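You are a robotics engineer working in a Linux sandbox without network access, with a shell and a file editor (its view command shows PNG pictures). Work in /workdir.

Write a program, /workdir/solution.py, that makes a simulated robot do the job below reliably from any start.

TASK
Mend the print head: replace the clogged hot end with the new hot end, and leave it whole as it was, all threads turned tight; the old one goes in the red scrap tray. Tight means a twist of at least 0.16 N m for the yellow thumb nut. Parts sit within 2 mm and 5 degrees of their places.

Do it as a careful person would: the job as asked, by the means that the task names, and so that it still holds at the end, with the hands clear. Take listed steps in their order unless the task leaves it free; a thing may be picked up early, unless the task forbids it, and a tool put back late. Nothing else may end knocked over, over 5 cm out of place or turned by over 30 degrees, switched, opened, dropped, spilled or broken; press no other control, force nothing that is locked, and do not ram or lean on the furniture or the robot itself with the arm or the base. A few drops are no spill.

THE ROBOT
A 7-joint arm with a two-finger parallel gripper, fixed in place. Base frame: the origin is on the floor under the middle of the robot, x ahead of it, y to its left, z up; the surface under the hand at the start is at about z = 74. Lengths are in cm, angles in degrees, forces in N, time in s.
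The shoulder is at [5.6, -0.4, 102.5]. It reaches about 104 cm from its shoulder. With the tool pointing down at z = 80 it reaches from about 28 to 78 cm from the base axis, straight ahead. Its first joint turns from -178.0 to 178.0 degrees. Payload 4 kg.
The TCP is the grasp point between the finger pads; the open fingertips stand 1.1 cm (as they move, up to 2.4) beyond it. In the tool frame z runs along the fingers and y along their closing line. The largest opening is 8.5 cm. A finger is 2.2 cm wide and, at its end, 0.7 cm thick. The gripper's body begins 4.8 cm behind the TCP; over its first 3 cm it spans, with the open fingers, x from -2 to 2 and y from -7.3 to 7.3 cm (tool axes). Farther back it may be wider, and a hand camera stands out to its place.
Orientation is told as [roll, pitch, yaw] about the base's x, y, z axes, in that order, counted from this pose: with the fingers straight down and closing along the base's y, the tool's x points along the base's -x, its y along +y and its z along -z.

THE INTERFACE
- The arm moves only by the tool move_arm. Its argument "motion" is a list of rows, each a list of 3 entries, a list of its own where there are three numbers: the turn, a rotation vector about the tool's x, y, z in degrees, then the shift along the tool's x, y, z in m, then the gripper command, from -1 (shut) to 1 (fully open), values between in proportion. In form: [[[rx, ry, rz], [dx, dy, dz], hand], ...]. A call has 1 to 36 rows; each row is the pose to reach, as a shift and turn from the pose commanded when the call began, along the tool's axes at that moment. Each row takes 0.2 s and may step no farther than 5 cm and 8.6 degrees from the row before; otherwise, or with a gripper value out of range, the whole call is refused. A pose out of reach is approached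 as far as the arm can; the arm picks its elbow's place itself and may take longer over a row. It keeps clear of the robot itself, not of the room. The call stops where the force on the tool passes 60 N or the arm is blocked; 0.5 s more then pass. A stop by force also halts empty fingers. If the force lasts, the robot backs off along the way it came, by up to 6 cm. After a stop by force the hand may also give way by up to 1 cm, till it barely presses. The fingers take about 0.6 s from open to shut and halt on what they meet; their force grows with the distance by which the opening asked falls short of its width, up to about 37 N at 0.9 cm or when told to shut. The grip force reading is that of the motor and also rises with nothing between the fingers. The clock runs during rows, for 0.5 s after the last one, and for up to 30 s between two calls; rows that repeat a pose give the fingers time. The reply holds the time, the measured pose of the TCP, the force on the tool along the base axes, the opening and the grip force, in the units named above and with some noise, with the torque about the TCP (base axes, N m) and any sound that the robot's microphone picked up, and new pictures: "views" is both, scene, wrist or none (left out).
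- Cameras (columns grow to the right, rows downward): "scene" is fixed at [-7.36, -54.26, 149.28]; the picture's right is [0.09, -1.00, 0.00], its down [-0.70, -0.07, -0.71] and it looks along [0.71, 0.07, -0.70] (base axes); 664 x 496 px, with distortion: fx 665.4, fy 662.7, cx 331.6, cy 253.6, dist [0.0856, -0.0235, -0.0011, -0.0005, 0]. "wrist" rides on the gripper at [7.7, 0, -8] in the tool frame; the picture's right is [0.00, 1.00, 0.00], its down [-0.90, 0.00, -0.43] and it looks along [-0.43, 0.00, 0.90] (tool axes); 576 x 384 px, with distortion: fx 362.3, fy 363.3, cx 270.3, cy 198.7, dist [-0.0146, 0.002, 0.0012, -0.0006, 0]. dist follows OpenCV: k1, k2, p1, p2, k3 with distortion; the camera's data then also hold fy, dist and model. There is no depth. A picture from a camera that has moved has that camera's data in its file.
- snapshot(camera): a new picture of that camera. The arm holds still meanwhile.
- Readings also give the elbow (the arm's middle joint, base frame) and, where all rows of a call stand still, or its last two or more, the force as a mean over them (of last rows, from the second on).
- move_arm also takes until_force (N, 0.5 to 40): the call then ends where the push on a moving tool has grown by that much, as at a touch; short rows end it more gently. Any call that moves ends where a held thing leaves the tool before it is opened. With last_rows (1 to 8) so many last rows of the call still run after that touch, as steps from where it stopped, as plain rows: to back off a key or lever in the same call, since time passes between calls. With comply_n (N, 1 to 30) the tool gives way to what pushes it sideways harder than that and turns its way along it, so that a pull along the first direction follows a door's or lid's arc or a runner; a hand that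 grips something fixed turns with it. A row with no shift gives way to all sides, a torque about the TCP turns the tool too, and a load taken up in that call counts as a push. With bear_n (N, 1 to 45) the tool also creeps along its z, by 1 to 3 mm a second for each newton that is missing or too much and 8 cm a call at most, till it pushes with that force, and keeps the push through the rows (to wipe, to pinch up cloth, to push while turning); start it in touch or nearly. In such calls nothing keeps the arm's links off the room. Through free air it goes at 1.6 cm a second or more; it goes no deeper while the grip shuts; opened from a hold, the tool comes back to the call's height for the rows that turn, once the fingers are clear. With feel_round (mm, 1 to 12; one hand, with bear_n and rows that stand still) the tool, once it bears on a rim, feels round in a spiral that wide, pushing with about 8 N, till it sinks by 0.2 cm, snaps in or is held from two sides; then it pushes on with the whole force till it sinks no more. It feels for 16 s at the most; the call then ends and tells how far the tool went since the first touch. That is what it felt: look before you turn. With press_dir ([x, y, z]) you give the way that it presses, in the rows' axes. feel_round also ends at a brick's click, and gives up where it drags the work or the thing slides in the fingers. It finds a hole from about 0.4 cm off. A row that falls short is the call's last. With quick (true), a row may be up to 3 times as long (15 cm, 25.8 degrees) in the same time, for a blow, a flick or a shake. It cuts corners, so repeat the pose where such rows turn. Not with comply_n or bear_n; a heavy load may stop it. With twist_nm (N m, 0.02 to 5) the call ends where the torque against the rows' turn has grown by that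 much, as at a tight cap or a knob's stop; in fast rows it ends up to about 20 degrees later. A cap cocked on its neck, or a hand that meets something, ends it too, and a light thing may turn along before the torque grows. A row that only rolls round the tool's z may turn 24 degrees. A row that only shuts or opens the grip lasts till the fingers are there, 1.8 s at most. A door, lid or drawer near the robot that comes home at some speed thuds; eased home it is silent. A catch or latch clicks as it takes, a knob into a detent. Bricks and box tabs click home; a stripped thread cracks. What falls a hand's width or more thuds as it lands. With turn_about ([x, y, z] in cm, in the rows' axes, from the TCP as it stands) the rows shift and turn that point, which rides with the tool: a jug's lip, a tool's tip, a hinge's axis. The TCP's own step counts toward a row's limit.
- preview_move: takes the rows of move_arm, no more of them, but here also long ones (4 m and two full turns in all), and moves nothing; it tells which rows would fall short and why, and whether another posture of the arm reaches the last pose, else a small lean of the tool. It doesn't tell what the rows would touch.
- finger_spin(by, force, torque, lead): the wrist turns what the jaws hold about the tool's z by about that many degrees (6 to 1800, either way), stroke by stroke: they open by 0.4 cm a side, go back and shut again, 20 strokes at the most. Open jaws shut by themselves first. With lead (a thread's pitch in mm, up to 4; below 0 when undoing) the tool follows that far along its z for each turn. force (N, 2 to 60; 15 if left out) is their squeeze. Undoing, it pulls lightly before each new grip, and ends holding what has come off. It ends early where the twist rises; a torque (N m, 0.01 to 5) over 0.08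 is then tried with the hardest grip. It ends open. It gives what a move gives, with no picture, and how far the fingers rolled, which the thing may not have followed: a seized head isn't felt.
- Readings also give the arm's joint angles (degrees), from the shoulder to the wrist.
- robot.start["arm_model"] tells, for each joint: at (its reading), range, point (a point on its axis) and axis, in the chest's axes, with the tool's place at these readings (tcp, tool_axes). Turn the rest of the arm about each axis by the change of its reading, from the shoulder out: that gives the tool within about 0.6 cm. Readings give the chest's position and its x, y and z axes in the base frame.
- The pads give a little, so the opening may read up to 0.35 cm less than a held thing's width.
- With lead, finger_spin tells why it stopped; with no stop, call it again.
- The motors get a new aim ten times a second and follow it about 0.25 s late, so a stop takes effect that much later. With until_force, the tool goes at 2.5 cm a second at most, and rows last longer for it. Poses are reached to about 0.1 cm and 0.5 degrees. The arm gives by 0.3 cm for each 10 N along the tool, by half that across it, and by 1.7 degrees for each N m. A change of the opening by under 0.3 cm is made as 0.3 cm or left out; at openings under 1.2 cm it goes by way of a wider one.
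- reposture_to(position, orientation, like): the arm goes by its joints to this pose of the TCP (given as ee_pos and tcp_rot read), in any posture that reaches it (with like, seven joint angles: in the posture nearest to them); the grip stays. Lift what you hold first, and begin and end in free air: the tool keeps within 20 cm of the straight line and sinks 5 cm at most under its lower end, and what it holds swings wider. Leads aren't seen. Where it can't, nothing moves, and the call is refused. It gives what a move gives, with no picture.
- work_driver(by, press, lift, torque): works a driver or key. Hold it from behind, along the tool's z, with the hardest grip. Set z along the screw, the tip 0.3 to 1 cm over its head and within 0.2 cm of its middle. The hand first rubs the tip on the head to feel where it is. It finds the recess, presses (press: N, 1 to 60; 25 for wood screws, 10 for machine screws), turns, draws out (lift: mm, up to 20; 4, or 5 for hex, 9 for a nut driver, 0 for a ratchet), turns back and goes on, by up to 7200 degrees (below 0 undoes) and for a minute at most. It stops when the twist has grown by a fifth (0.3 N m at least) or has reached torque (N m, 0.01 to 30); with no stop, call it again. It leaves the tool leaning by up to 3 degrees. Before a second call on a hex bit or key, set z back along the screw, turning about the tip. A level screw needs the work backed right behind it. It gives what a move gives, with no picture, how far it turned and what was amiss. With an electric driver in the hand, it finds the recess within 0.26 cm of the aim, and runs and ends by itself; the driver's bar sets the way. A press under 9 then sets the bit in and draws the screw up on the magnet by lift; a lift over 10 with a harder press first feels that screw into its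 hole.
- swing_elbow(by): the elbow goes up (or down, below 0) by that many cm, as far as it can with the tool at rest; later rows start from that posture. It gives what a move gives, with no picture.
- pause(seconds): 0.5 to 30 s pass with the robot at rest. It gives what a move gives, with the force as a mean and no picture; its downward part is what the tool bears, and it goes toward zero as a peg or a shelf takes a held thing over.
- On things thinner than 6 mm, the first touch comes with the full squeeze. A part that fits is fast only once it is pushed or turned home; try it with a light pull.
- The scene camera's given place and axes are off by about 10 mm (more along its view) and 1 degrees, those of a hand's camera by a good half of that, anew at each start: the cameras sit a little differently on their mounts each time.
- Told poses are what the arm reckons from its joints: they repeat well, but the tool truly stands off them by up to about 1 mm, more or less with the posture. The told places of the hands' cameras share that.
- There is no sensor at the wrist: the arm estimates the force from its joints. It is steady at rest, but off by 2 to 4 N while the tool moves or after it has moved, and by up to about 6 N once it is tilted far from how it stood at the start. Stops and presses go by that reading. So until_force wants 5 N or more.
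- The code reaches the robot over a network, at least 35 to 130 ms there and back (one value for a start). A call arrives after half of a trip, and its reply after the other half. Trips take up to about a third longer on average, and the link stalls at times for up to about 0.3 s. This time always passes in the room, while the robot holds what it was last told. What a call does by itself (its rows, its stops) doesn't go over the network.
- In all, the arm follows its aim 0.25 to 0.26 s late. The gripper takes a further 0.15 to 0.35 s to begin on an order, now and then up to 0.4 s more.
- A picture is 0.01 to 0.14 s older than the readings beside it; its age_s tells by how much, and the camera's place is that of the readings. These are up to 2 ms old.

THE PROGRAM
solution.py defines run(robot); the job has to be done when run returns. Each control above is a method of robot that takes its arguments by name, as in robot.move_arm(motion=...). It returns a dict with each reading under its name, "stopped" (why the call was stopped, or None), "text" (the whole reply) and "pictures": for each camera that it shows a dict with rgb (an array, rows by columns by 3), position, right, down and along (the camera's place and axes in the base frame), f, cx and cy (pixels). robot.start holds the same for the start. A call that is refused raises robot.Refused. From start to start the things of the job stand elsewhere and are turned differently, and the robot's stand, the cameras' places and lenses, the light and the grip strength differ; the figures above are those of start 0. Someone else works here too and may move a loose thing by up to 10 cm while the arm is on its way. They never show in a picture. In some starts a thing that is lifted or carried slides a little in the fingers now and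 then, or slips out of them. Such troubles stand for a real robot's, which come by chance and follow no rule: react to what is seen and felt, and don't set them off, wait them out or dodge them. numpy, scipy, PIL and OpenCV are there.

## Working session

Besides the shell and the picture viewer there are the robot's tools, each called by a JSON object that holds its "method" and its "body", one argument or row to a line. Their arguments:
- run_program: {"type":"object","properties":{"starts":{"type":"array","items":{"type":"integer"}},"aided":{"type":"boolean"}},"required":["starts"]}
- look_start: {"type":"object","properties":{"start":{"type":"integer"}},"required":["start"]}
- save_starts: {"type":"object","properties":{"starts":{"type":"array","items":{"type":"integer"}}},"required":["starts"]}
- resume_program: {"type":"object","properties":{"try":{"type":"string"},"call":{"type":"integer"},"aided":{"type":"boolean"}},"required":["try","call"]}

Start 0 reads:
t: 0.0
ee_pos: [32.79, -32.21, 108.98]
tcp_rot: [0.0, 0.1, -0.1]
wrist_force: [0.0, 0.2, 0.0]
torque: [-0.03, 0.02, 0.0]
gripper_width: 8.51
finger_force: 0.1
joint angles: [-49.0, 14.6, 1.9, 81.4, -0.4, 84.1, -129.2]
elbow: [12.61, -8.41, 143.2]
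chest position: [0.01, 0.03, 102.48]
chest axes: [[1.0, 0.0, 0.0], [0.0, 1.0, 0.0], [0.0, 0.0, 1.0]]
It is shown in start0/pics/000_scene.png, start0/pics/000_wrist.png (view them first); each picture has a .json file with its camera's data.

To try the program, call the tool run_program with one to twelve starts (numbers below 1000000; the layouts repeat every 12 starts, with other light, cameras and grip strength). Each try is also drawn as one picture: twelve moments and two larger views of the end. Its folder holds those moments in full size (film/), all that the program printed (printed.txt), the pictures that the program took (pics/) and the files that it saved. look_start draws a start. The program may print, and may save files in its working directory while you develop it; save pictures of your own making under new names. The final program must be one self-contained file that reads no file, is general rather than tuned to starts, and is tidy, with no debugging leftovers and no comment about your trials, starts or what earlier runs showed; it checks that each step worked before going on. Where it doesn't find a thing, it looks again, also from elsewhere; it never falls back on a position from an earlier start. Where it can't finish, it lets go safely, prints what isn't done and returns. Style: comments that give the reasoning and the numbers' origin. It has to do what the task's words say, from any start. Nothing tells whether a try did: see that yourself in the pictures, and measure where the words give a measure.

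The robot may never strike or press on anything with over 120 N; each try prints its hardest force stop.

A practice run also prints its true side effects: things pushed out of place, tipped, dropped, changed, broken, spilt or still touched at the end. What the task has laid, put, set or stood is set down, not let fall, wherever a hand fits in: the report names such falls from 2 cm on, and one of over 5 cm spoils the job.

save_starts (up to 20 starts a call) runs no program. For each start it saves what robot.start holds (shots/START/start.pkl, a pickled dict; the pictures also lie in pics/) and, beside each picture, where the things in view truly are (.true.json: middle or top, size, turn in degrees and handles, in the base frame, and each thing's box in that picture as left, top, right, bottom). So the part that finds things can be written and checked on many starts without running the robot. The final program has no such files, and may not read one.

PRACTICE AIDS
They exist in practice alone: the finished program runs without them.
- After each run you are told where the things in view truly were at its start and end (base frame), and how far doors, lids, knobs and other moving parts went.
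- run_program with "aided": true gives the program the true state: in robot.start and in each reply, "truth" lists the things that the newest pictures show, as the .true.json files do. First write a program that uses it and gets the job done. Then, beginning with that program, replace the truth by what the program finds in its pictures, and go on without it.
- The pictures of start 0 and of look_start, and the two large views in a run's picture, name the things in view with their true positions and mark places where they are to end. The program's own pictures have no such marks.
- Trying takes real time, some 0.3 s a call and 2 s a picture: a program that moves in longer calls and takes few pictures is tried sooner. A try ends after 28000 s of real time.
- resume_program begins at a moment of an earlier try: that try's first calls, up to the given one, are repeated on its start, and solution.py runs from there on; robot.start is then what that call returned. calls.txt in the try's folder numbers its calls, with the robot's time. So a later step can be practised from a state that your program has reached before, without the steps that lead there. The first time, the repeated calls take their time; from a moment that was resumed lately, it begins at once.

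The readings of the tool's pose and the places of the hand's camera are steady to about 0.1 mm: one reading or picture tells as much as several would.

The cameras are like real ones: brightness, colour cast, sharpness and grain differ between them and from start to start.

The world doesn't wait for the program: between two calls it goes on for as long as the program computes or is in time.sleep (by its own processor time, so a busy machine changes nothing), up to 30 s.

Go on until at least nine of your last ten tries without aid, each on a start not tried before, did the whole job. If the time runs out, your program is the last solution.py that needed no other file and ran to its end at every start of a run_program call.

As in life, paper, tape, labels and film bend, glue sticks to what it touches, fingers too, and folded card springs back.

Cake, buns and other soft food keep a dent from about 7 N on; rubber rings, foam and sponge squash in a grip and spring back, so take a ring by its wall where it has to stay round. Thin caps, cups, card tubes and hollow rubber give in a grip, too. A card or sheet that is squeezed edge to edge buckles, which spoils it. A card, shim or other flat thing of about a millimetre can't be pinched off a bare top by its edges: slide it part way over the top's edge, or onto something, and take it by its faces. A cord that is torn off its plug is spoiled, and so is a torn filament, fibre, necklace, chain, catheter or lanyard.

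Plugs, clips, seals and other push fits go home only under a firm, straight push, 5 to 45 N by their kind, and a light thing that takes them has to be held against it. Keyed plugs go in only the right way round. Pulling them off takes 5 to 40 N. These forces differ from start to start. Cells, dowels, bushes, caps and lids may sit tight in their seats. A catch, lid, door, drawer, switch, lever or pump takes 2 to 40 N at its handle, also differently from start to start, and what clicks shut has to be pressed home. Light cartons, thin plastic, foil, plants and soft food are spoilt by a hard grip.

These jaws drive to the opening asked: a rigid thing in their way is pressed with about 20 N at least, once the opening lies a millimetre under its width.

```bash
cd /workdir && ls -laR . | head -50 && cat start0/pics/*.json; nproc; python3 -c "import cv2, scipy, numpy, sys; print(cv2.__version__, scipy.__version__, numpy.__version__, sys.version)"
```

```text
.:
total 16
drwxr-xr-x  4 agent agent 4096 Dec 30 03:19 .
drwxr-xr-x 22 root  root  4096 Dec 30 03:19 ..
drwxr-xr-x  2 agent agent 4096 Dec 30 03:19 pics
drwxr-xr-x  3 agent agent 4096 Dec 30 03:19 start0

./pics:
total 8
drwxr-xr-x 2 agent agent 4096 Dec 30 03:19 .
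drwxr-xr-x 4 agent agent 4096 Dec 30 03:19 ..

./start0:
total 12
drwxr-xr-x 3 agent agent 4096 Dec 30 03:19 .
drwxr-xr-x 4 agent agent 4096 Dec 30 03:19 ..
drwxr-xr-x 2 agent agent 4096 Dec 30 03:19 pics

./start0/pics:
total 732
drwxr-xr-x 2 agent agent   4096 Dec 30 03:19 .
drwxr-xr-x 3 agent agent   4096 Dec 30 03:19 ..
-rw-r--r-- 1 agent agent    277 Jan  1  1970 000_scene.json
-rw-r--r-- 1 agent agent 447615 Jan  1  1970 000_scene.png
-rw-r--r-- 1 agent agent    272 Jan  1  1970 000_wrist.json
-rw-r--r-- 1 agent agent 282316 Jan  1  1970 000_wrist.png
{"position": [-7.36, -54.26, 149.28], "right": [0.0934, -0.9956, 0.0], "down": [-0.6972, -0.0654, -0.7139], "along": [0.7107, 0.0667, -0.7003], "f": 665.4, "cx": 331.6, "cy": 253.6, "fy": 662.7, "dist": [0.0856, -0.0235, -0.0011, -0.0005, 0], "model": "radial", "age_s": 0.021}{"position": [25.03, -32.12, 116.94], "right": [0.0002, 1.0, 0.0002], "down": [0.9025, -0.0003, 0.4308], "along": [0.4308, 0.0001, -0.9025], "f": 362.3, "cx": 270.3, "cy": 198.7, "fy": 363.3, "dist": [-0.0146, 0.002, 0.0012, -0.0006, 0], "model": "radial", "age_s": 0.039}2
4.12.0 1.16.1 2.3.5 3.13.15 (main, Aug  5 2026, 12:25:43) [GCC 15.3.0]
```

View /workdir/start0/pics/000_scene.png

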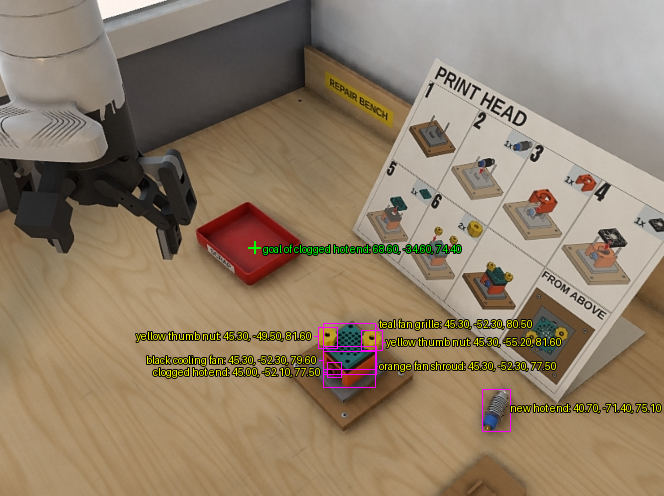

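View /workdir/start0/pics/000_wrist.png

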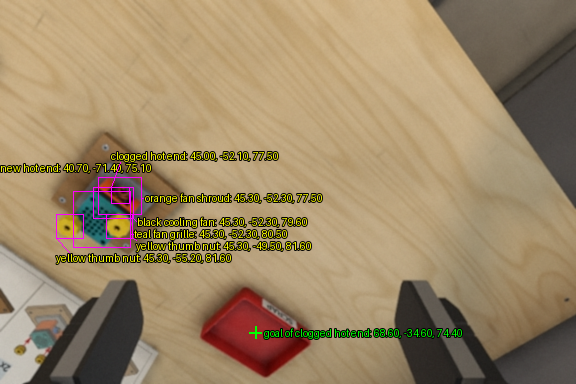

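{"method": "save_starts", "body": {
  "starts": [0,1,2,3,4,5,6,7,8,9,10,11]
}}

```text
shots/0: start.pkl, pics/000_scene.true.json, pics/000_wrist.true.json
shots/1: start.pkl, pics/000_scene.true.json, pics/000_wrist.true.json
shots/2: start.pkl, pics/000_scene.true.json, pics/000_wrist.true.json
shots/3: start.pkl, pics/000_scene.true.json, pics/000_wrist.true.json
shots/4: start.pkl, pics/000_scene.true.json, pics/000_wrist.true.json
shots/5: start.pkl, pics/000_scene.true.json, pics/000_wrist.true.json
shots/6: start.pkl, pics/000_scene.true.json, pics/000_wrist.true.json
shots/7: start.pkl, pics/000_scene.true.json, pics/000_wrist.true.json
shots/8: start.pkl, pics/000_scene.true.json, pics/000_wrist.true.json
shots/9: start.pkl, pics/000_scene.true.json, pics/000_wrist.true.json
shots/10: start.pkl, pics/000_scene.true.json, pics/000_wrist.true.json
shots/11: start.pkl, pics/000_scene.true.json, pics/000_wrist.true.json
```

```bash
cd /workdir && ls -R shots/0; cat shots/0/pics/000_scene.true.json; echo; python3 -c "
import pickle
s=pickle.load(open('shots/0/start.pkl','rb'))
for k,v in s.items():
    if k=='pictures':
        for c,p in v.items(): print(c,{a:(b if a!='rgb' else b.shape) for a,b in p.items()})
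    else: print(k,':',v)
"
python3 -c "
from PIL import Image
ims=[Image.open(f'shots/{i}/pics/000_scene.png') for i in range(12)]
print([i.size for i in ims])
for k in range(2):
    W=Image.new('RGB',(664*3,496*2))
    for j in range(6): W.paste(ims[k*6+j],((j%3)*664,(j//3)*496))
    W.save(f'/tmp/sc{k}.png')
ims=[Image.open(f'shots/{i}/pics/000_wrist.png') for i in range(12)]
print([i.size for i in ims])
W=Image.new('RGB',(576*3,384*4))
for j in range(12): W.paste(ims[j],((j%3)*576,(j//3)*384))
W.save('/tmp/wr.png')
"
```

```text
shots/0:
pics
start.pkl

shots/0/pics:
000_scene.json
000_scene.png
000_scene.true.json
000_wrist.json
000_wrist.png
000_wrist.true.json
{"time_s": 0.0, "things": [{"name": "new hot end", "centre": [40.7, -71.4, 75.1], "size": [2.2, 6.6, 2.2], "yaw": -115.0, "tilt": 0, "foot_top_z": [74.0, 76.2], "box": [482, 389, 510, 431]}, {"name": "orange fan shroud", "centre": [45.3, -52.3, 77.5], "size": [5.0, 5.0, 3.1], "yaw": -135.0, "tilt": 0, "foot_top_z": [76.0, 79.1], "box": [323, 351, 375, 387]}, {"name": "black cooling fan", "centre": [45.3, -52.3, 79.6], "size": [5.0, 5.0, 1.0], "yaw": -135.0, "tilt": 0, "foot_top_z": [79.1, 80.1], "box": [323, 346, 376, 374]}, {"name": "teal fan grille", "centre": [45.3, -52.3, 80.5], "size": [5.0, 5.0, 0.8], "yaw": -135.0, "tilt": 0, "foot_top_z": [80.1, 80.9], "box": [323, 323, 375, 369]}, {"name": "yellow thumb nut", "centre": [45.3, -49.5, 81.6], "size": [2.4, 2.4, 1.5], "yaw": -135.0, "tilt": 0, "foot_top_z": [80.9, 82.4], "box": [318, 327, 337, 348]}, {"name": "yellow thumb nut", "centre": [45.3, -55.2, 81.6], "size": [2.4, 2.4, 1.5], "yaw": -135.0, "tilt": 0, "foot_top_z": [80.9, 82.4], "box": [361, 330, 382, 350]}, {"name": "clogged hot end", "centre": [45.0, -52.1, 77.5], "size": [2.2, 6.6, 2.2], "yaw":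 -135.0, "tilt": 0, "foot_top_z": [76.4, 78.6], "box": [327, 362, 341, 377]}, {"name": "red scrap tray", "top": [68.6, -34.6, 74.4], "size": [12.8, 9.8], "yaw": -132.0}]}
stopped : None
text : t: 0.0
ee_pos: [32.79, -32.21, 108.98]
tcp_rot: [0.0, 0.1, -0.1]
wrist_force: [0.0, 0.2, 0.0]
torque: [-0.03, 0.02, 0.0]
gripper_width: 8.51
finger_force: 0.1
joint angles: [-49.0, 14.6, 1.9, 81.4, -0.4, 84.1, -129.2]
elbow: [12.61, -8.41, 143.2]
chest position: [0.01, 0.03, 102.48]
chest axes: [[1.0, 0.0, 0.0], [0.0, 1.0, 0.0], [0.0, 0.0, 1.0]]
t : 0.0
ee_pos : [32.79, -32.21, 108.98]
tcp_rot : [0.0, 0.1, -0.1]
wrist_force : [0.0, 0.2, 0.0]
torque : [-0.03, 0.02, 0.0]
gripper_width : 8.51
finger_force : 0.1
joint angles : [-49.0, 14.6, 1.9, 81.4, -0.4, 84.1, -129.2]
elbow : [12.61, -8.41, 143.2]
chest position : [0.01, 0.03, 102.48]
chest axes : [[1.0, 0.0, 0.0], [0.0, 1.0, 0.0], [0.0, 0.0, 1.0]]
scene {'position': array([ -7.36, -54.26, 149.28]), 'right': array([ 0.0934, -0.9956,  0.    ]), 'down': array([-0.6972, -0.0654, -0.7139]), 'along': array([ 0.7107,  0.0667, -0.7003]), 'f': 665.4, 'cx': 331.6, 'cy': 253.6, 'fy': 662.7, 'dist': array([ 0.0856, -0.0235, -0.0011, -0.0005,  0.    ]), 'model': 'radial', 'age_s': 0.021, 'rgb': (496, 664, 3)}
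wrist {'position': array([ 25.03, -32.12, 116.94]), 'right': array([2.e-04, 1.e+00, 2.e-04]), 'down': array([ 9.025e-01, -3.000e-04,  4.308e-01]), 'along': array([ 4.308e-01,  1.000e-04, -9.025e-01]), 'f': 362.3, 'cx': 270.3, 'cy': 198.7, 'fy': 363.3, 'dist': array([-0.0146,  0.002 ,  0.0012, -0.0006,  0.    ]), 'model': 'radial', 'age_s': 0.039, 'rgb': (384, 576, 3)}
arm_model : {'at': [-48.98, 14.62, 1.92, 81.35, -0.42, 84.08, -129.2], 'range': [[-175.0, 175.0], [-126.0, 126.0], [-175.0, 175.0], [2.0, 145.0], [-175.0, 175.0], [-117.0, 117.0], [-175.0, 175.0]], 'point': [[6.0, 0.0, -12.84], [5.59, -0.35, 0.0], [8.6, -4.78, 20.36], [12.58, -8.38, 40.71], [26.15, -24.06, 38.54], [32.81, -32.22, 37.44], [32.8, -32.22, 20.69]], 'axis': [[0.0, 0.0, 1.0], [0.7545, 0.6563, 0.0], [-0.1656, 0.1904, -0.9676], [0.7753, 0.6315, -0.0084], [-0.6275, 0.7717, 0.1039], [0.7758, 0.631, -0.0011], [0.0013, 0.0002, 1.0]], 'slides': [False, False, False, False, False, False, False], 'tcp': [32.78, -32.22, 6.49], 'tool_axes': [[-1.0, 0.0014, 0.0013], [0.0014, 1.0, -0.0002], [-0.0013, -0.0002, -1.0]]}
[(664, 496), (664, 496), (664, 496), (664, 496), (664, 496), (664, 496), (664, 496), (664, 496), (664, 496), (664, 496), (664, 496), (664, 496)]
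[(576, 384), (576, 384), (576, 384), (576, 384), (576, 384), (576, 384), (576, 384), (576, 384), (576, 384), (576, 384), (576, 384), (576, 384)]
```

View /tmp/sc0.png

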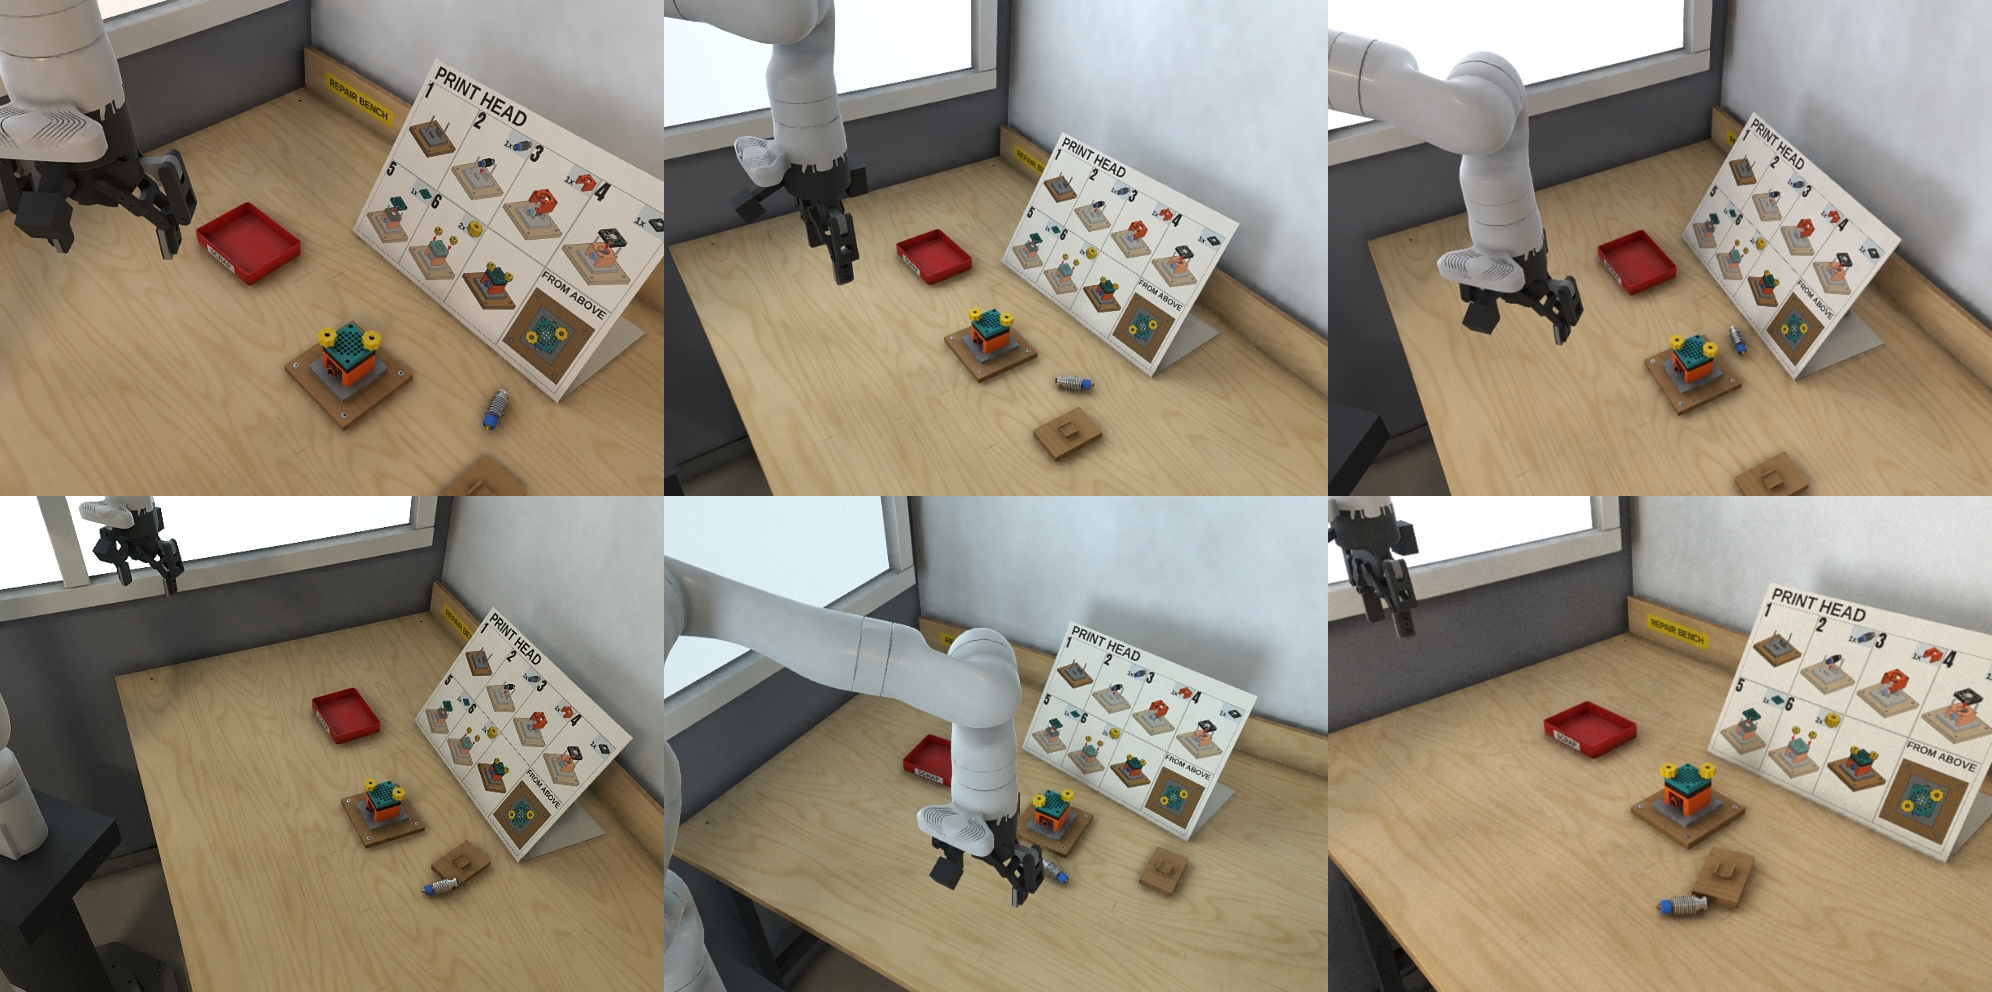

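View /tmp/sc1.png

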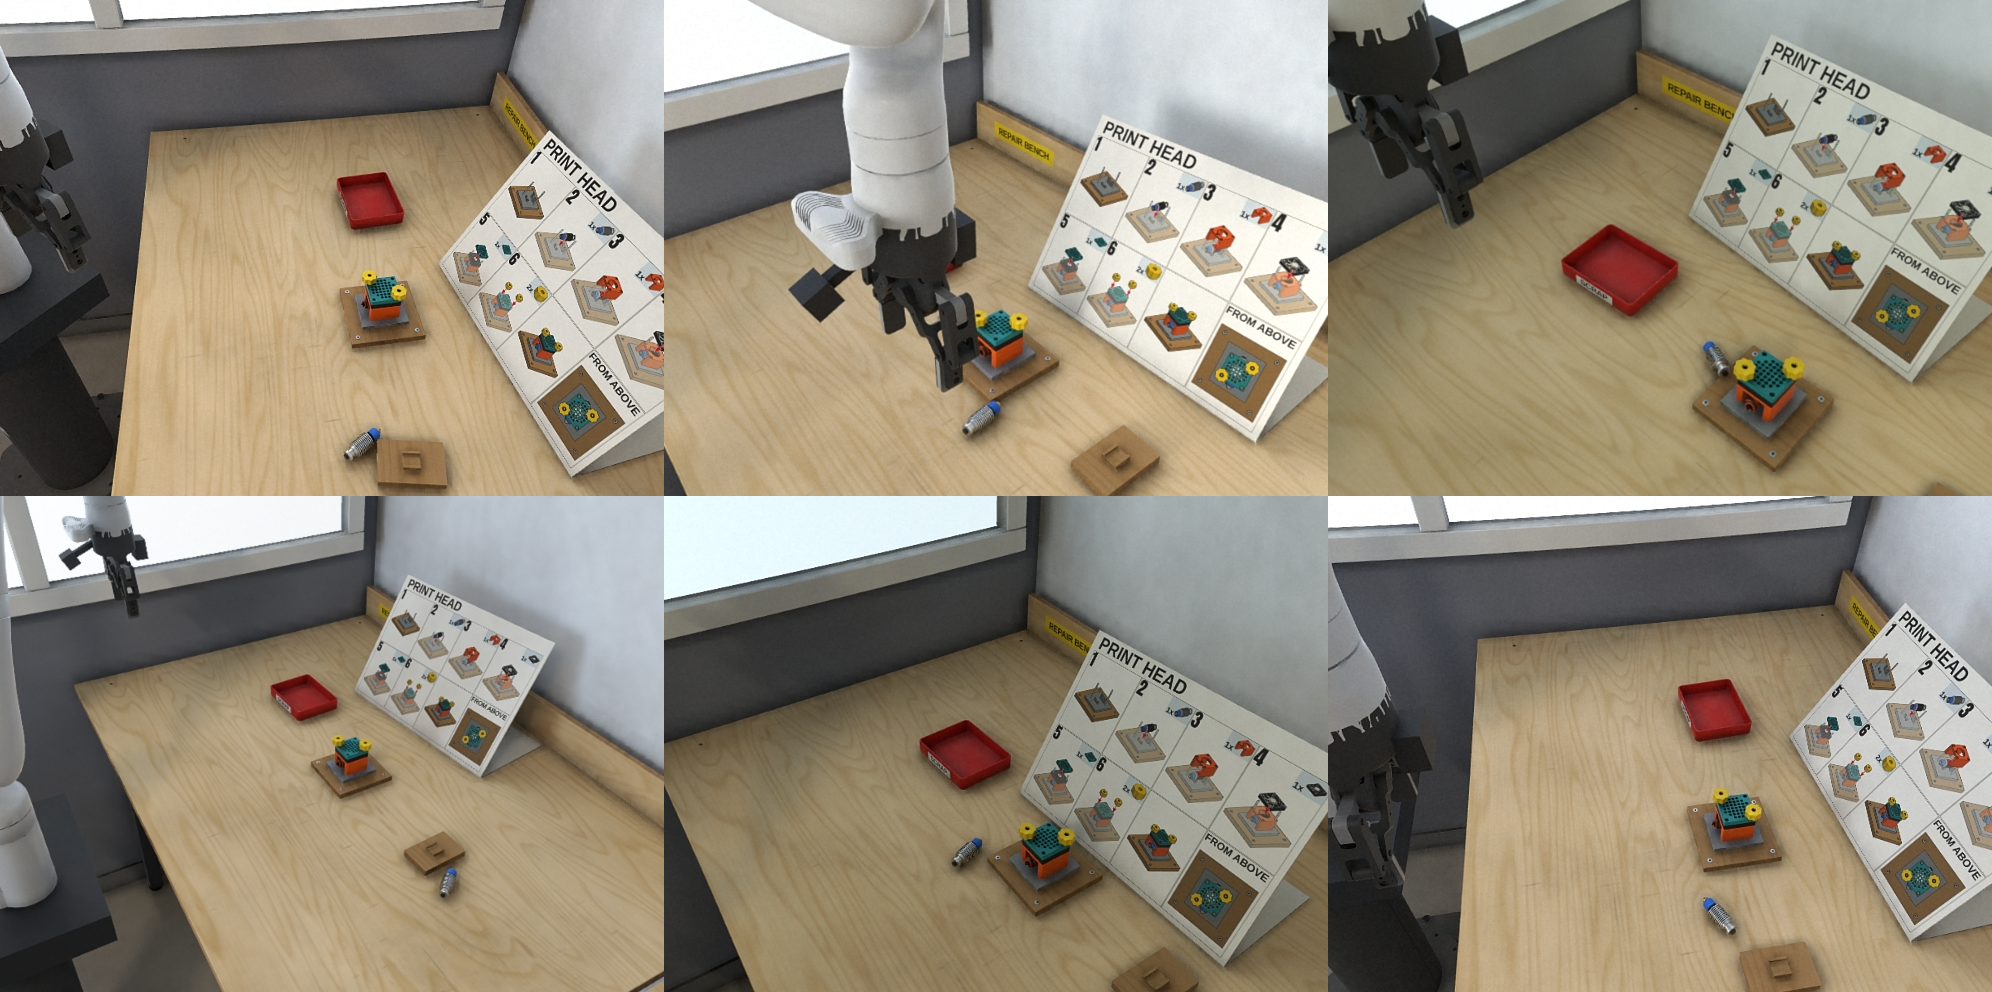

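View /tmp/wr.png

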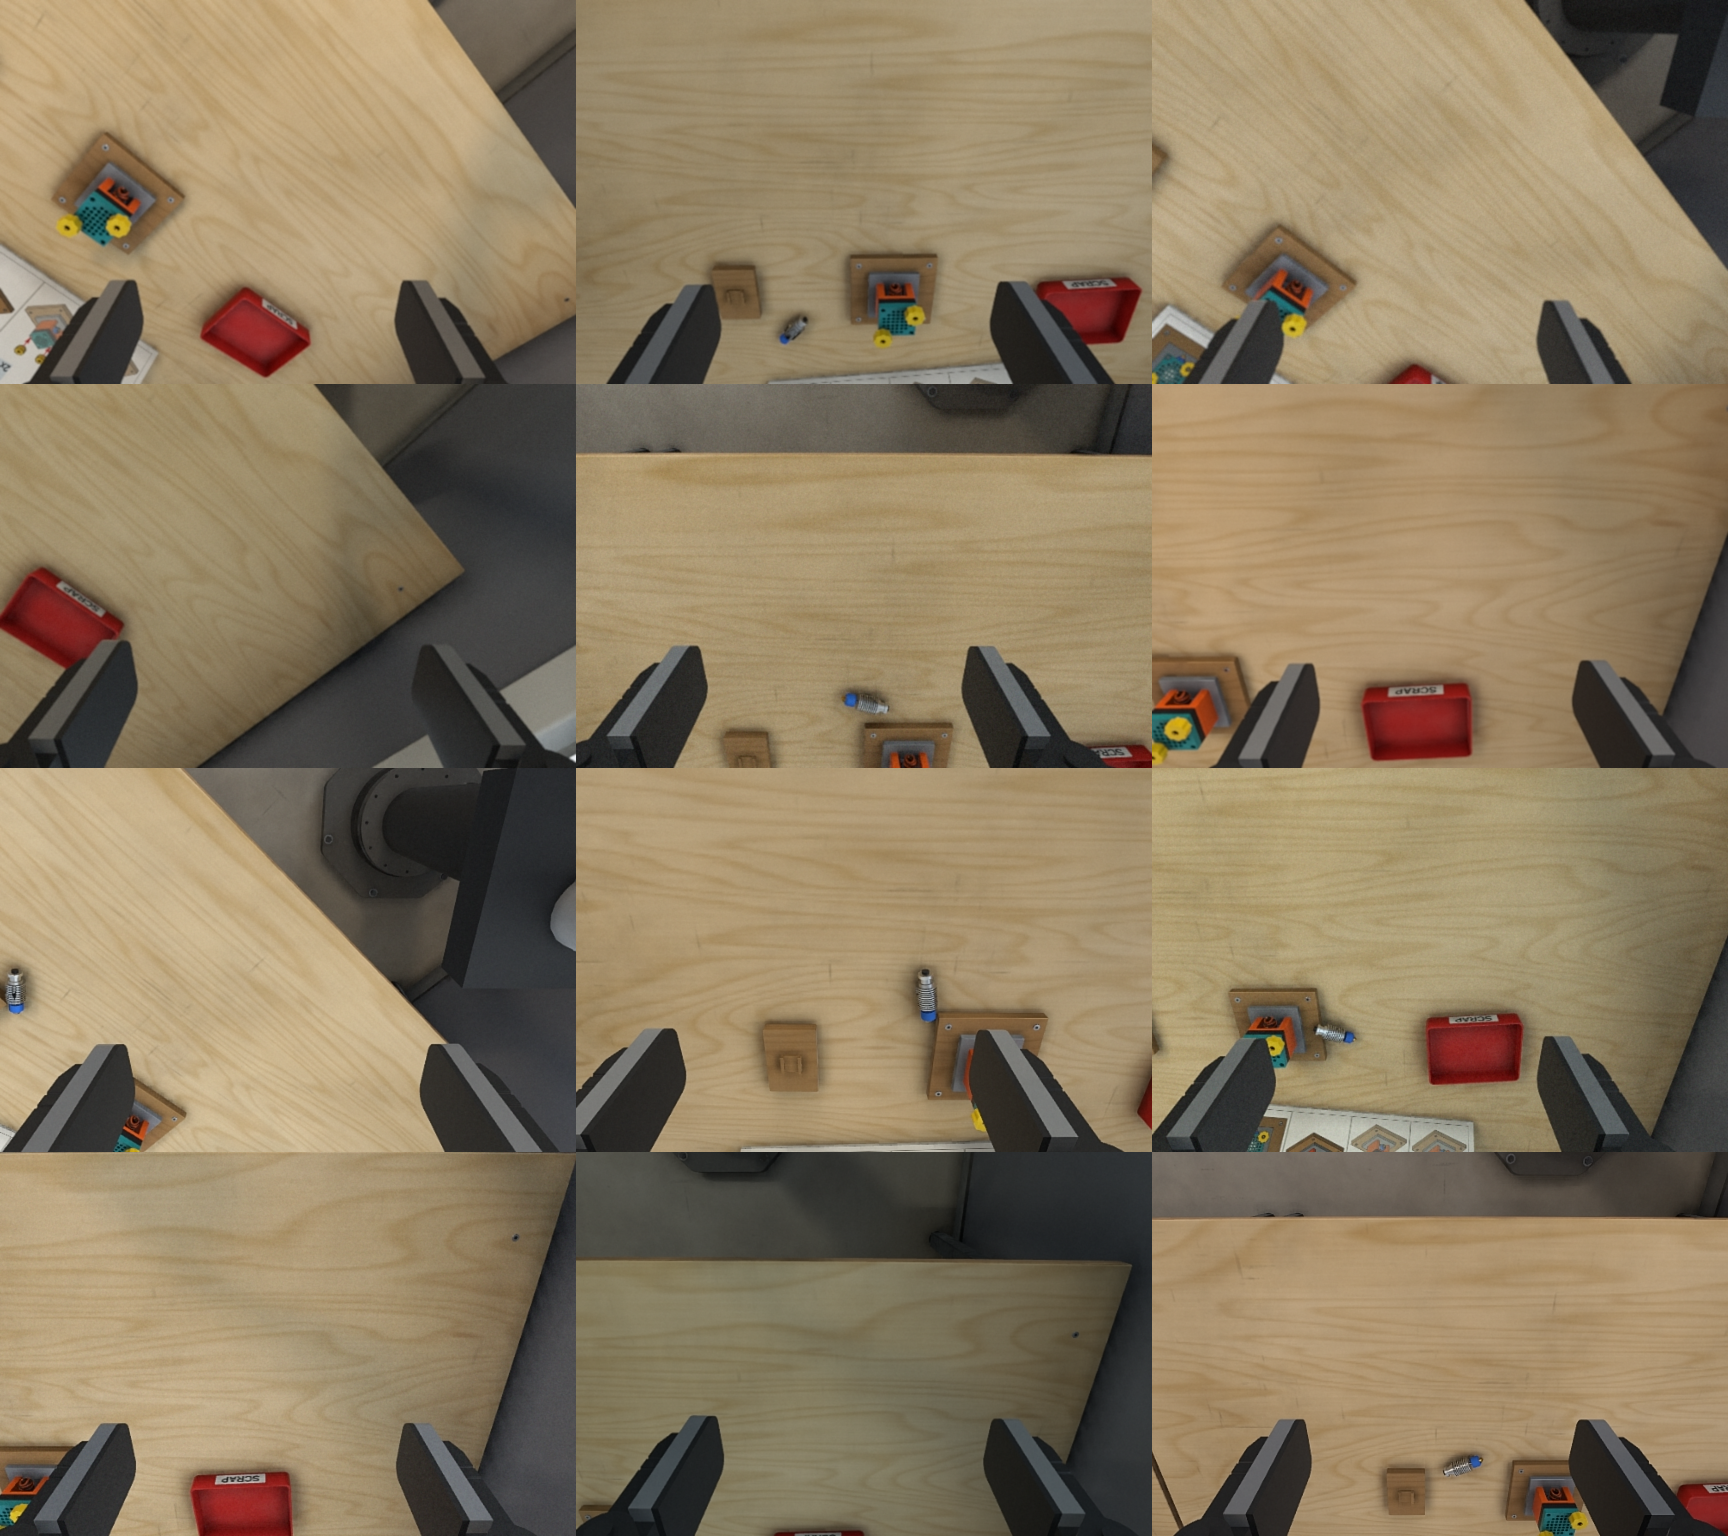

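```bash
cd /workdir && python3 -c "
import json,pickle
for i in range(12):
    s=pickle.load(open(f'shots/{i}/start.pkl','rb'))
    print(i,s['ee_pos'],s['tcp_rot'],s['joint angles'],s['chest position'])
    seen=set()
    for c in ('scene','wrist'):
        t=json.load(open(f'shots/{i}/pics/000_{c}.true.json'))
        for th in t['things']:
            k=(th['name'],str(th.get('centre')))
            if k in seen: continue
            seen.add(k)
            if th['name'] in ('black cooling fan','teal fan grille'): continue
            print('   ',th['name'],th.get('centre',th.get('top')),th['yaw'],th.get('tilt'))
"
python3 -c "
from PIL import Image
im=Image.open('shots/7/pics/000_scene.png').crop((350,100,664,450)); im.resize((im.width*4,im.height*4),Image.LANCZOS).save('/tmp/a.png')
"
```

```text
0 [32.79, -32.21, 108.98] [0.0, 0.1, -0.1] [-49.0, 14.6, 1.9, 81.4, -0.4, 84.1, -129.2] [0.01, 0.03, 102.48]
    new hot end [40.7, -71.4, 75.1] -115.0 0
    orange fan shroud [45.3, -52.3, 77.5] -135.0 0
    yellow thumb nut [45.3, -49.5, 81.6] -135.0 0
    yellow thumb nut [45.3, -55.2, 81.6] -135.0 0
    clogged hot end [45.0, -52.1, 77.5] -135.0 0
    red scrap tray [68.6, -34.6, 74.4] -132.0 None
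1 [40.73, -21.34, 109.69] [0.0, 0.0, 0.0] [-10.3, 13.4, 28.2, 83.0, -6.3, 85.1, -141.6] [0.01, -0.0, 102.48]
    new hot end [76.4, -30.3, 75.1] 49.0 0
    orange fan shroud [69.0, -15.0, 77.5] -90.0 0
    yellow thumb nut [67.0, -13.0, 81.6] -90.0 0
    yellow thumb nut [71.0, -17.0, 81.6] -90.0 0
    clogged hot end [68.7, -15.0, 77.5] -90.0 0
    red scrap tray [73.0, 14.0, 74.4] -87.0 None
2 [16.64, -42.88, 104.6] [0.0, 0.0, 0.0] [-76.0, 18.7, 0.4, 83.8, -0.1, 77.5, -103.6] [0.01, 0.01, 102.5]
    new hot end [47.0, -65.6, 75.1] -61.0 0
    orange fan shroud [38.2, -59.4, 77.5] -135.0 0
    yellow thumb nut [38.2, -56.6, 81.6] -135.0 0
    yellow thumb nut [38.2, -62.2, 81.6] -135.0 0
    clogged hot end [38.0, -59.2, 77.5] -135.0 0
    red scrap tray [61.5, -41.7, 74.4] -132.0 None
    spare part rest [21.9, -75.7, 75.0] -135.0 0
3 [40.67, -11.65, 111.88] [0.0, -0.1, 0.0] [15.3, 7.4, 40.0, 86.7, -4.8, 87.6, -155.3] [0.0, 0.01, 102.48]
    new hot end [26.2, -74.7, 75.4] -144.0 19
    orange fan shroud [38.2, -59.4, 77.5] -135.0 0
    yellow thumb nut [38.2, -56.6, 81.6] -135.0 0
    yellow thumb nut [38.2, -62.2, 81.6] -135.0 0
    clogged hot end [38.0, -59.2, 77.5] -135.0 0
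    red scrap tray [61.5, -41.7, 74.4] -132.0 None
4 [30.56, -34.31, 103.4] [0.0, 0.1, 0.0] [-54.4, 16.5, 0.1, 89.1, 0.1, 74.5, -125.5] [-0.01, 0.01, 102.46]
    new hot end [58.2, -31.3, 75.1] 164.0 131
    orange fan shroud [69.0, -25.0, 77.5] -90.0 0
    yellow thumb nut [67.0, -23.0, 81.6] -90.0 0
    yellow thumb nut [71.0, -27.0, 81.6] -90.0 0
    clogged hot end [68.7, -25.0, 77.5] -90.0 0
    red scrap tray [73.0, 4.0, 74.4] -87.0 None
5 [43.21, 15.74, 103.14] [0.0, 0.0, 0.0] [-11.0, 20.0, -46.5, 91.6, 14.9, 74.9, 142.3] [-0.01, -0.02, 102.48]
    new hot end [54.1, -28.8, 75.1] -127.0 0
    orange fan shroud [69.0, -15.0, 77.5] -90.0 0
    yellow thumb nut [67.0, -13.0, 81.6] -90.0 0
    yellow thumb nut [71.0, -17.0, 81.6] -90.0 0
    clogged hot end [68.7, -15.0, 77.5] -90.0 0
    red scrap tray [73.0, 14.0, 74.4] -87.0 None
    red scrap tray [73.0, 14.0, 75.4] -87.0 0
6 [1.17, -37.62, 108.05] [-0.1, 0.0, 0.1] [-96.8, 9.3, 0.9, 89.8, -0.2, 80.7, -82.2] [0.02, 0.01, 102.49]
    new hot end [16.4, -70.1, 75.1] 75.0 0
    orange fan shroud [38.2, -59.4, 77.5] -135.0 0
    yellow thumb nut [38.2, -56.6, 81.6] -135.0 0
    yellow thumb nut [38.2, -62.2, 81.6] -135.0 0
    clogged hot end [38.0, -59.2, 77.5] -135.0 0
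    red scrap tray [61.5, -41.7, 74.4] -132.0 None
7 [47.16, -22.08, 101.91] [0.0, -0.1, 0.0] [-5.9, 24.7, 34.4, 83.5, -14.1, 76.0, -138.8] [-0.01, 0.02, 102.47]
    new hot end [60.3, -12.8, 75.1] 99.0 0
    orange fan shroud [69.0, -5.0, 77.5] -90.0 0
    yellow thumb nut [67.0, -3.0, 81.6] -90.0 0
    yellow thumb nut [71.0, -7.0, 81.6] -90.0 0
    clogged hot end [68.7, -5.0, 77.5] -90.0 0
    spare part rest [69.0, -28.0, 75.0] -90.0 0
8 [45.2, 5.72, 111.61] [0.0, 0.0, -0.1] [-38.2, 25.1, -73.3, 79.4, 24.0, 92.7, 147.7] [0.0, 0.02, 102.46]
    new hot end [70.0, -6.7, 75.3] 154.0 18
    orange fan shroud [69.0, -15.0, 77.5] -90.0 0
    yellow thumb nut [67.0, -13.0, 81.6] -90.0 0
    yellow thumb nut [71.0, -17.0, 81.6] -90.0 0
    clogged hot end [68.7, -15.0, 77.5] -90.0 0
    red scrap tray [73.0, 14.0, 74.4] -87.0 None
9 [37.11, 32.79, 105.55] [0.0, 0.0, 0.0] [46.8, 19.8, 0.6, 80.4, -0.2, 79.9, 133.9] [-0.0, 0.0, 102.49]
    new hot end [67.7, -34.6, 75.1] 127.0 67
    orange fan shroud [69.0, 0.0, 77.5] -90.0 0
    yellow thumb nut [67.0, 2.0, 81.6] -90.0 0
    yellow thumb nut [71.0, -2.0, 81.6] -90.0 0
    clogged hot end [68.7, 0.0, 77.5] -90.0 0
    red scrap tray [73.0, 29.0, 74.4] -87.0 None
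10 [31.73, 33.29, 104.08] [0.0, 0.0, 0.0] [51.5, 16.1, -0.7, 88.4, 0.2, 75.5, 127.7] [0.0, -0.02, 102.48]
    new hot end [66.0, 8.7, 75.1] 108.0 0
    orange fan shroud [74.0, 0.0, 77.5] -90.0 0
    yellow thumb nut [72.0, 2.0, 81.6] -90.0 0
    yellow thumb nut [76.0, -2.0, 81.6] -90.0 0
    clogged hot end [73.7, 0.0, 77.5] -90.0 0
    red scrap tray [78.0, 29.0, 74.4] -87.0 None
11 [30.27, -34.59, 109.7] [0.0, 0.0, -0.1] [-40.5, 15.1, 20.0, 80.0, -5.2, 85.7, -119.8] [0.01, -0.01, 102.49]
    new hot end [63.1, -29.1, 75.1] -155.0 0
    orange fan shroud [69.0, -15.0, 77.5] -90.0 0
    yellow thumb nut [67.0, -13.0, 81.6] -90.0 0
    yellow thumb nut [71.0, -17.0, 81.6] -90.0 0
    clogged hot end [68.7, -15.0, 77.5] -90.0 0
    red scrap tray [73.0, 14.0, 74.4] -87.0 None
```

View /tmp/a.png

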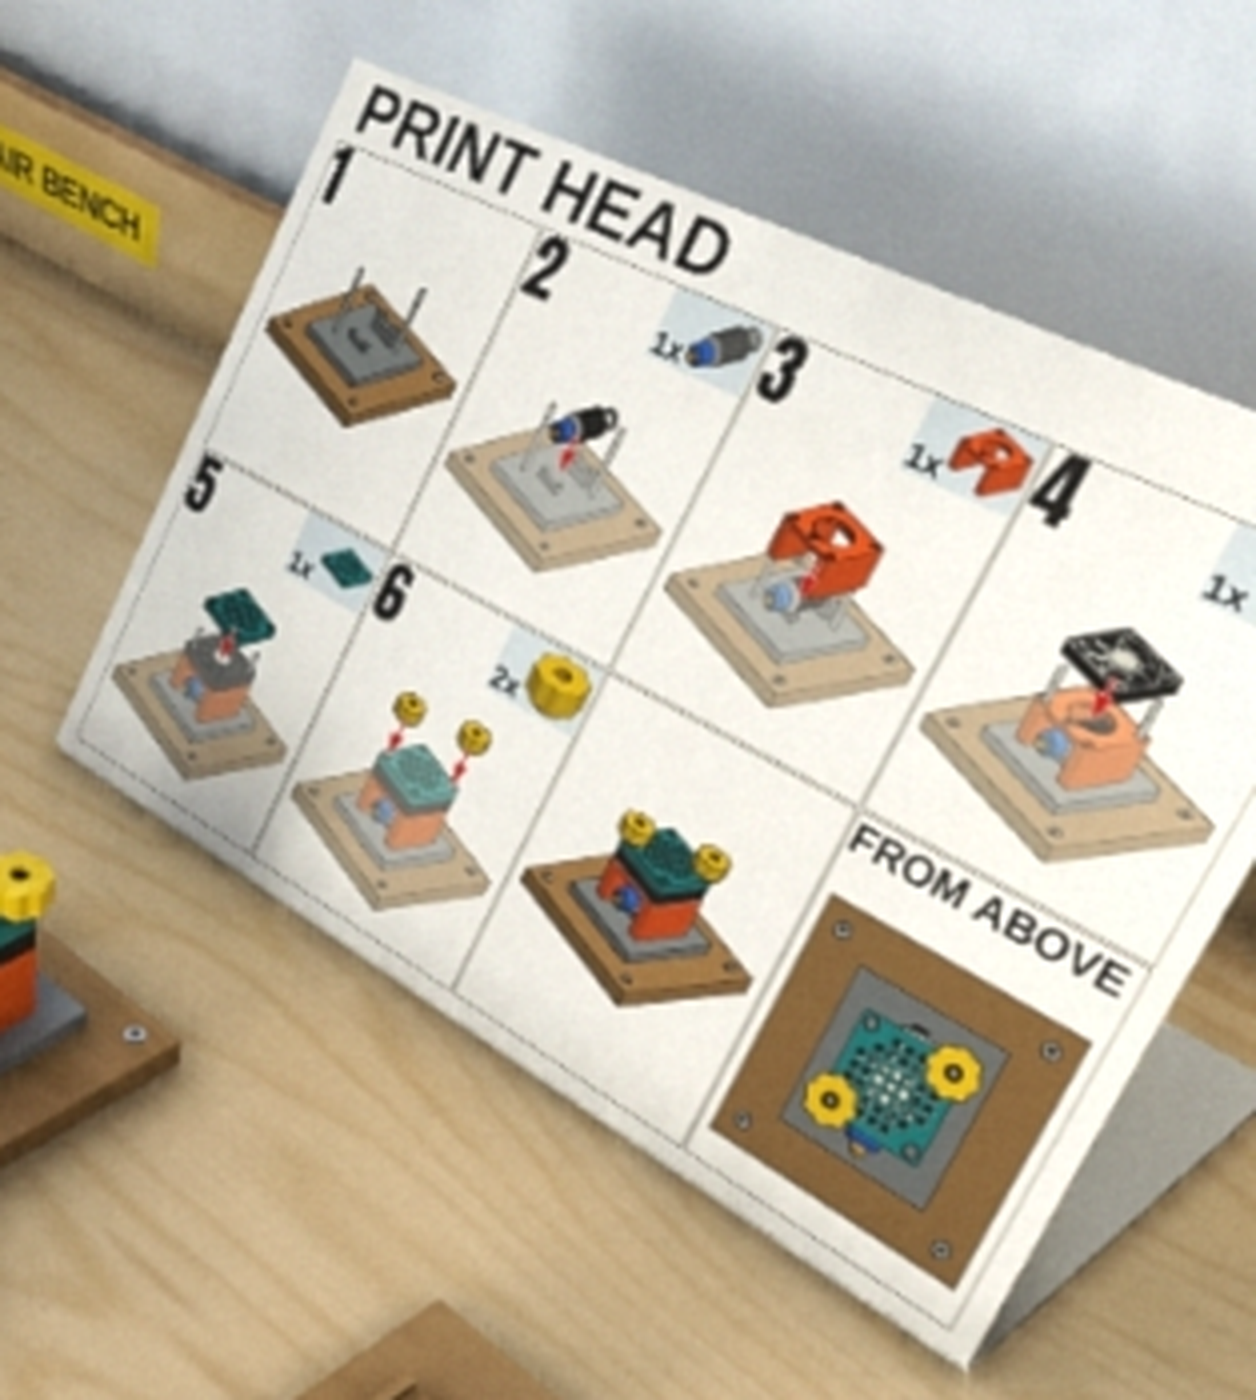

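```bash
mkdir -p /workdir/dev && cd /workdir && cat > dev/lib0.py <<'EOF'
import pickle
import numpy as np
from scipy.spatial.transform import Rotation as Rot

DOWN = np.diag([-1.0, 1.0, -1.0])
def rz(a): return Rot.from_euler('z', a, degrees=True).as_matrix()
def tool_R(rot): return Rot.from_euler('xyz', rot, degrees=True).as_matrix() @ DOWN

class Arm:
    def __init__(s, robot):
        s.robot = robot; s.log = []; s.hand = 1.0
        s.take(robot.start)
        s.hand = s.width / 8.5 * 2 - 1
    def take(s, r, tag=''):
        s.r = r
        s.p = np.array(r['ee_pos'], float); s.R = tool_R(r['tcp_rot']); s.width = r['gripper_width']
        s.log.append((tag, r))
        return r
    def rows(s, p, R, hand, step=4.0, turn=8.0, n=None):
        d = s.R.T @ (np.asarray(p, float) - s.p)
        w = Rot.from_matrix(s.R.T @ R).as_rotvec(degrees=True)
        if n is None: n = max(1, int(np.ceil(max(np.linalg.norm(d) / step, np.linalg.norm(w) / turn))))
        return [[(w * k / n).tolist(), (d * k / n / 100).tolist(), float(np.clip(hand,-1,1))] for k in range(1, n + 1)]
    def go(s, p, R=None, step=4.0, tag='', **kw):
        R = s.R if R is None else R
        rows = s.rows(p, R, s.hand, step)
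        if len(rows) > 36:
            s.take(s.robot.move_arm(motion=rows[:36], **kw))
            return s.go(p, R, step, tag, **kw)
        r = s.take(s.robot.move_arm(motion=rows, **kw), tag)
        return r
    def grip(s, w, tag=''):
        s.hand = w / 8.5 * 2 - 1
        return s.take(s.robot.move_arm(motion=[[[0,0,0],[0,0,0],s.hand]]), tag)
    def snap(s, tag, cam='wrist'):
        return s.take(s.robot.snapshot(camera=cam), tag)
    def show(s, tag=''):
        r = s.r
        print(tag, 't', r.get('t'), 'p', r['ee_pos'], 'rot', r['tcp_rot'], 'F', r['wrist_force'], 'T', r['torque'], 'w', r['gripper_width'], 'ff', r['finger_force'], 'stop', r['stopped'])
    def save(s):
        pickle.dump(s.log, open('log.pkl', 'wb'))
EOF
cat dev/lib0.py > solution.py; cat >> solution.py <<'EOF'

def run(robot):
    a = Arm(robot)
    T = robot.start['truth']
    T = T['things'] if isinstance(T, dict) else T
    sh = [t for t in T if t['name'] == 'orange fan shroud'][0]
    c = np.array(sh['centre']); yaw = sh['yaw'] + 90
    H = rz(yaw)
    def at(x, y, z): return np.array([c[0], c[1], 0]) + H @ [x, y, z]
    a.go(at(-5, 0, 100), H @ DOWN); a.show('over'); print(a.r['text'])
    print(a.snap('a')['text']); 
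    for tag, x, y, z, w in [('b', 0, 0, 92, 0), ('c', 0, 0, 86, 0), ('d', 0, 0, 86, 45), ('e', 0, 0, 86, 90), ('f', 0,0,86,0), ('g', 0, 0, 86, -45), ('h', 0, 0, 86, -90), ('i', 5, 0, 86, 0)]:
        if tag=='i': x=3
        a.go(at(x, y, z), H @ rz(w) @ DOWN); a.show(tag + str(at(x,y,z)))
        a.go(at(x, y, z), H @ rz(w) @ DOWN); a.show(tag)
        print(a.r['joint angles'])
        a.snap(tag)
    a.snap('s', 'scene')
    a.save()
EOF
```

```text
(no output)
```

{"method": "run_program", "body": {
  "starts": [7],
  "aided": true
}}

```text
start 7: the program crashed; ended at 3 s after 2 calls; force stops 0; side effects: none; picture: runs/002_start7/film.png
truly, at the start (base frame, cm): new hot end middle [60.3, -12.8, 75.1], turned 99.0 degrees; orange fan shroud middle [69.0, -5.0, 77.5], turned -90.0 degrees; black cooling fan middle [69.0, -5.0, 79.6], turned -90.0 degrees; teal fan grille middle [69.0, -5.0, 80.5], turned -90.0 degrees; yellow thumb nut middle [67.0, -3.0, 81.6], turned -90.0 degrees; yellow thumb nut middle [71.0, -7.0, 81.6], turned -90.0 degrees; clogged hot end middle [68.7, -5.0, 77.5], turned -90.0 degrees; spare part rest middle [69.0, -28.0, 75.0], turned -90.0 degrees
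truly, at the end (base frame, cm): new hot end middle [60.3, -12.8, 75.1], turned 99.0 degrees; orange fan shroud middle [69.0, -5.0, 77.5], turned -90.0 degrees; black cooling fan middle [69.0, -5.0, 79.6], turned -90.0 degrees; teal fan grille middle [69.0, -5.0, 80.5], turned -90.0 degrees; yellow thumb nut middle [67.0, -3.0, 81.6], turned -90.0 degrees; yellow thumb nut middle [71.0, -7.0, 81.6], turned -90.0 degrees; clogged hot end middle [68.7, -5.0, 77.5], turned -90.0 degrees; red scrap tray top [73.0, 24.0, 74.4], turned -87.0 degrees; spare part rest middle [69.0, -28.0, 75.0], turned -90.0 degrees; leaflet middle [93.9, -14.9, 87.3], turned -88.0 degrees; red scrap tray middle [73.0, 24.0, 75.4], turned -87.0 degrees
over t 2.7 p [64.0, -5.1, 100.03] rot [0.0, -0.1, 0.0] F [0.7, -0.4, -1.5] T [0.12, 0.1, 0.04] w 8.52 ff 0.0 stop None
t: 2.7
ee_pos: [64.0, -5.1, 100.03]
tcp_rot: [0.0, -0.1, 0.0]
wrist_force: [0.7, -0.4, -1.5]
torque: [0.12, 0.1, 0.04]
gripper_width: 8.52
finger_force: 0.0
joint angles: [8.6, 41.4, 30.9, 58.0, -20.0, 85.1, -162.7]
elbow: [33.9, 3.59, 133.82]
joints allow a turn about the tool's z of: [20.0, -360.0]
chest position: [-0.01, 0.02, 102.47]
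chest axes: [[1.0, 0.0, 0.0], [0.0, 1.0, 0.0], [0.0, 0.0, 1.0]]
Traceback (most recent call last):
  File "solution.py", line 52, in run
    print(a.snap('a')['text']);
          ~~~~~~^^^^^
  File "solution.py", line 36, in snap
    return s.take(s.robot.snapshot(camera=cam), tag)
           ~~~~~~^^^^^^^^^^^^^^^^^^^^^^^^^^^^^^^^^^^
  File "solution.py", line 16, in take
    s.p = np.array(r['ee_pos'], float); s.R = tool_R(r['tcp_rot']); s.width = r['gripper_width']
                   ~^^^^^^^^^^
KeyError: 'ee_pos'
```

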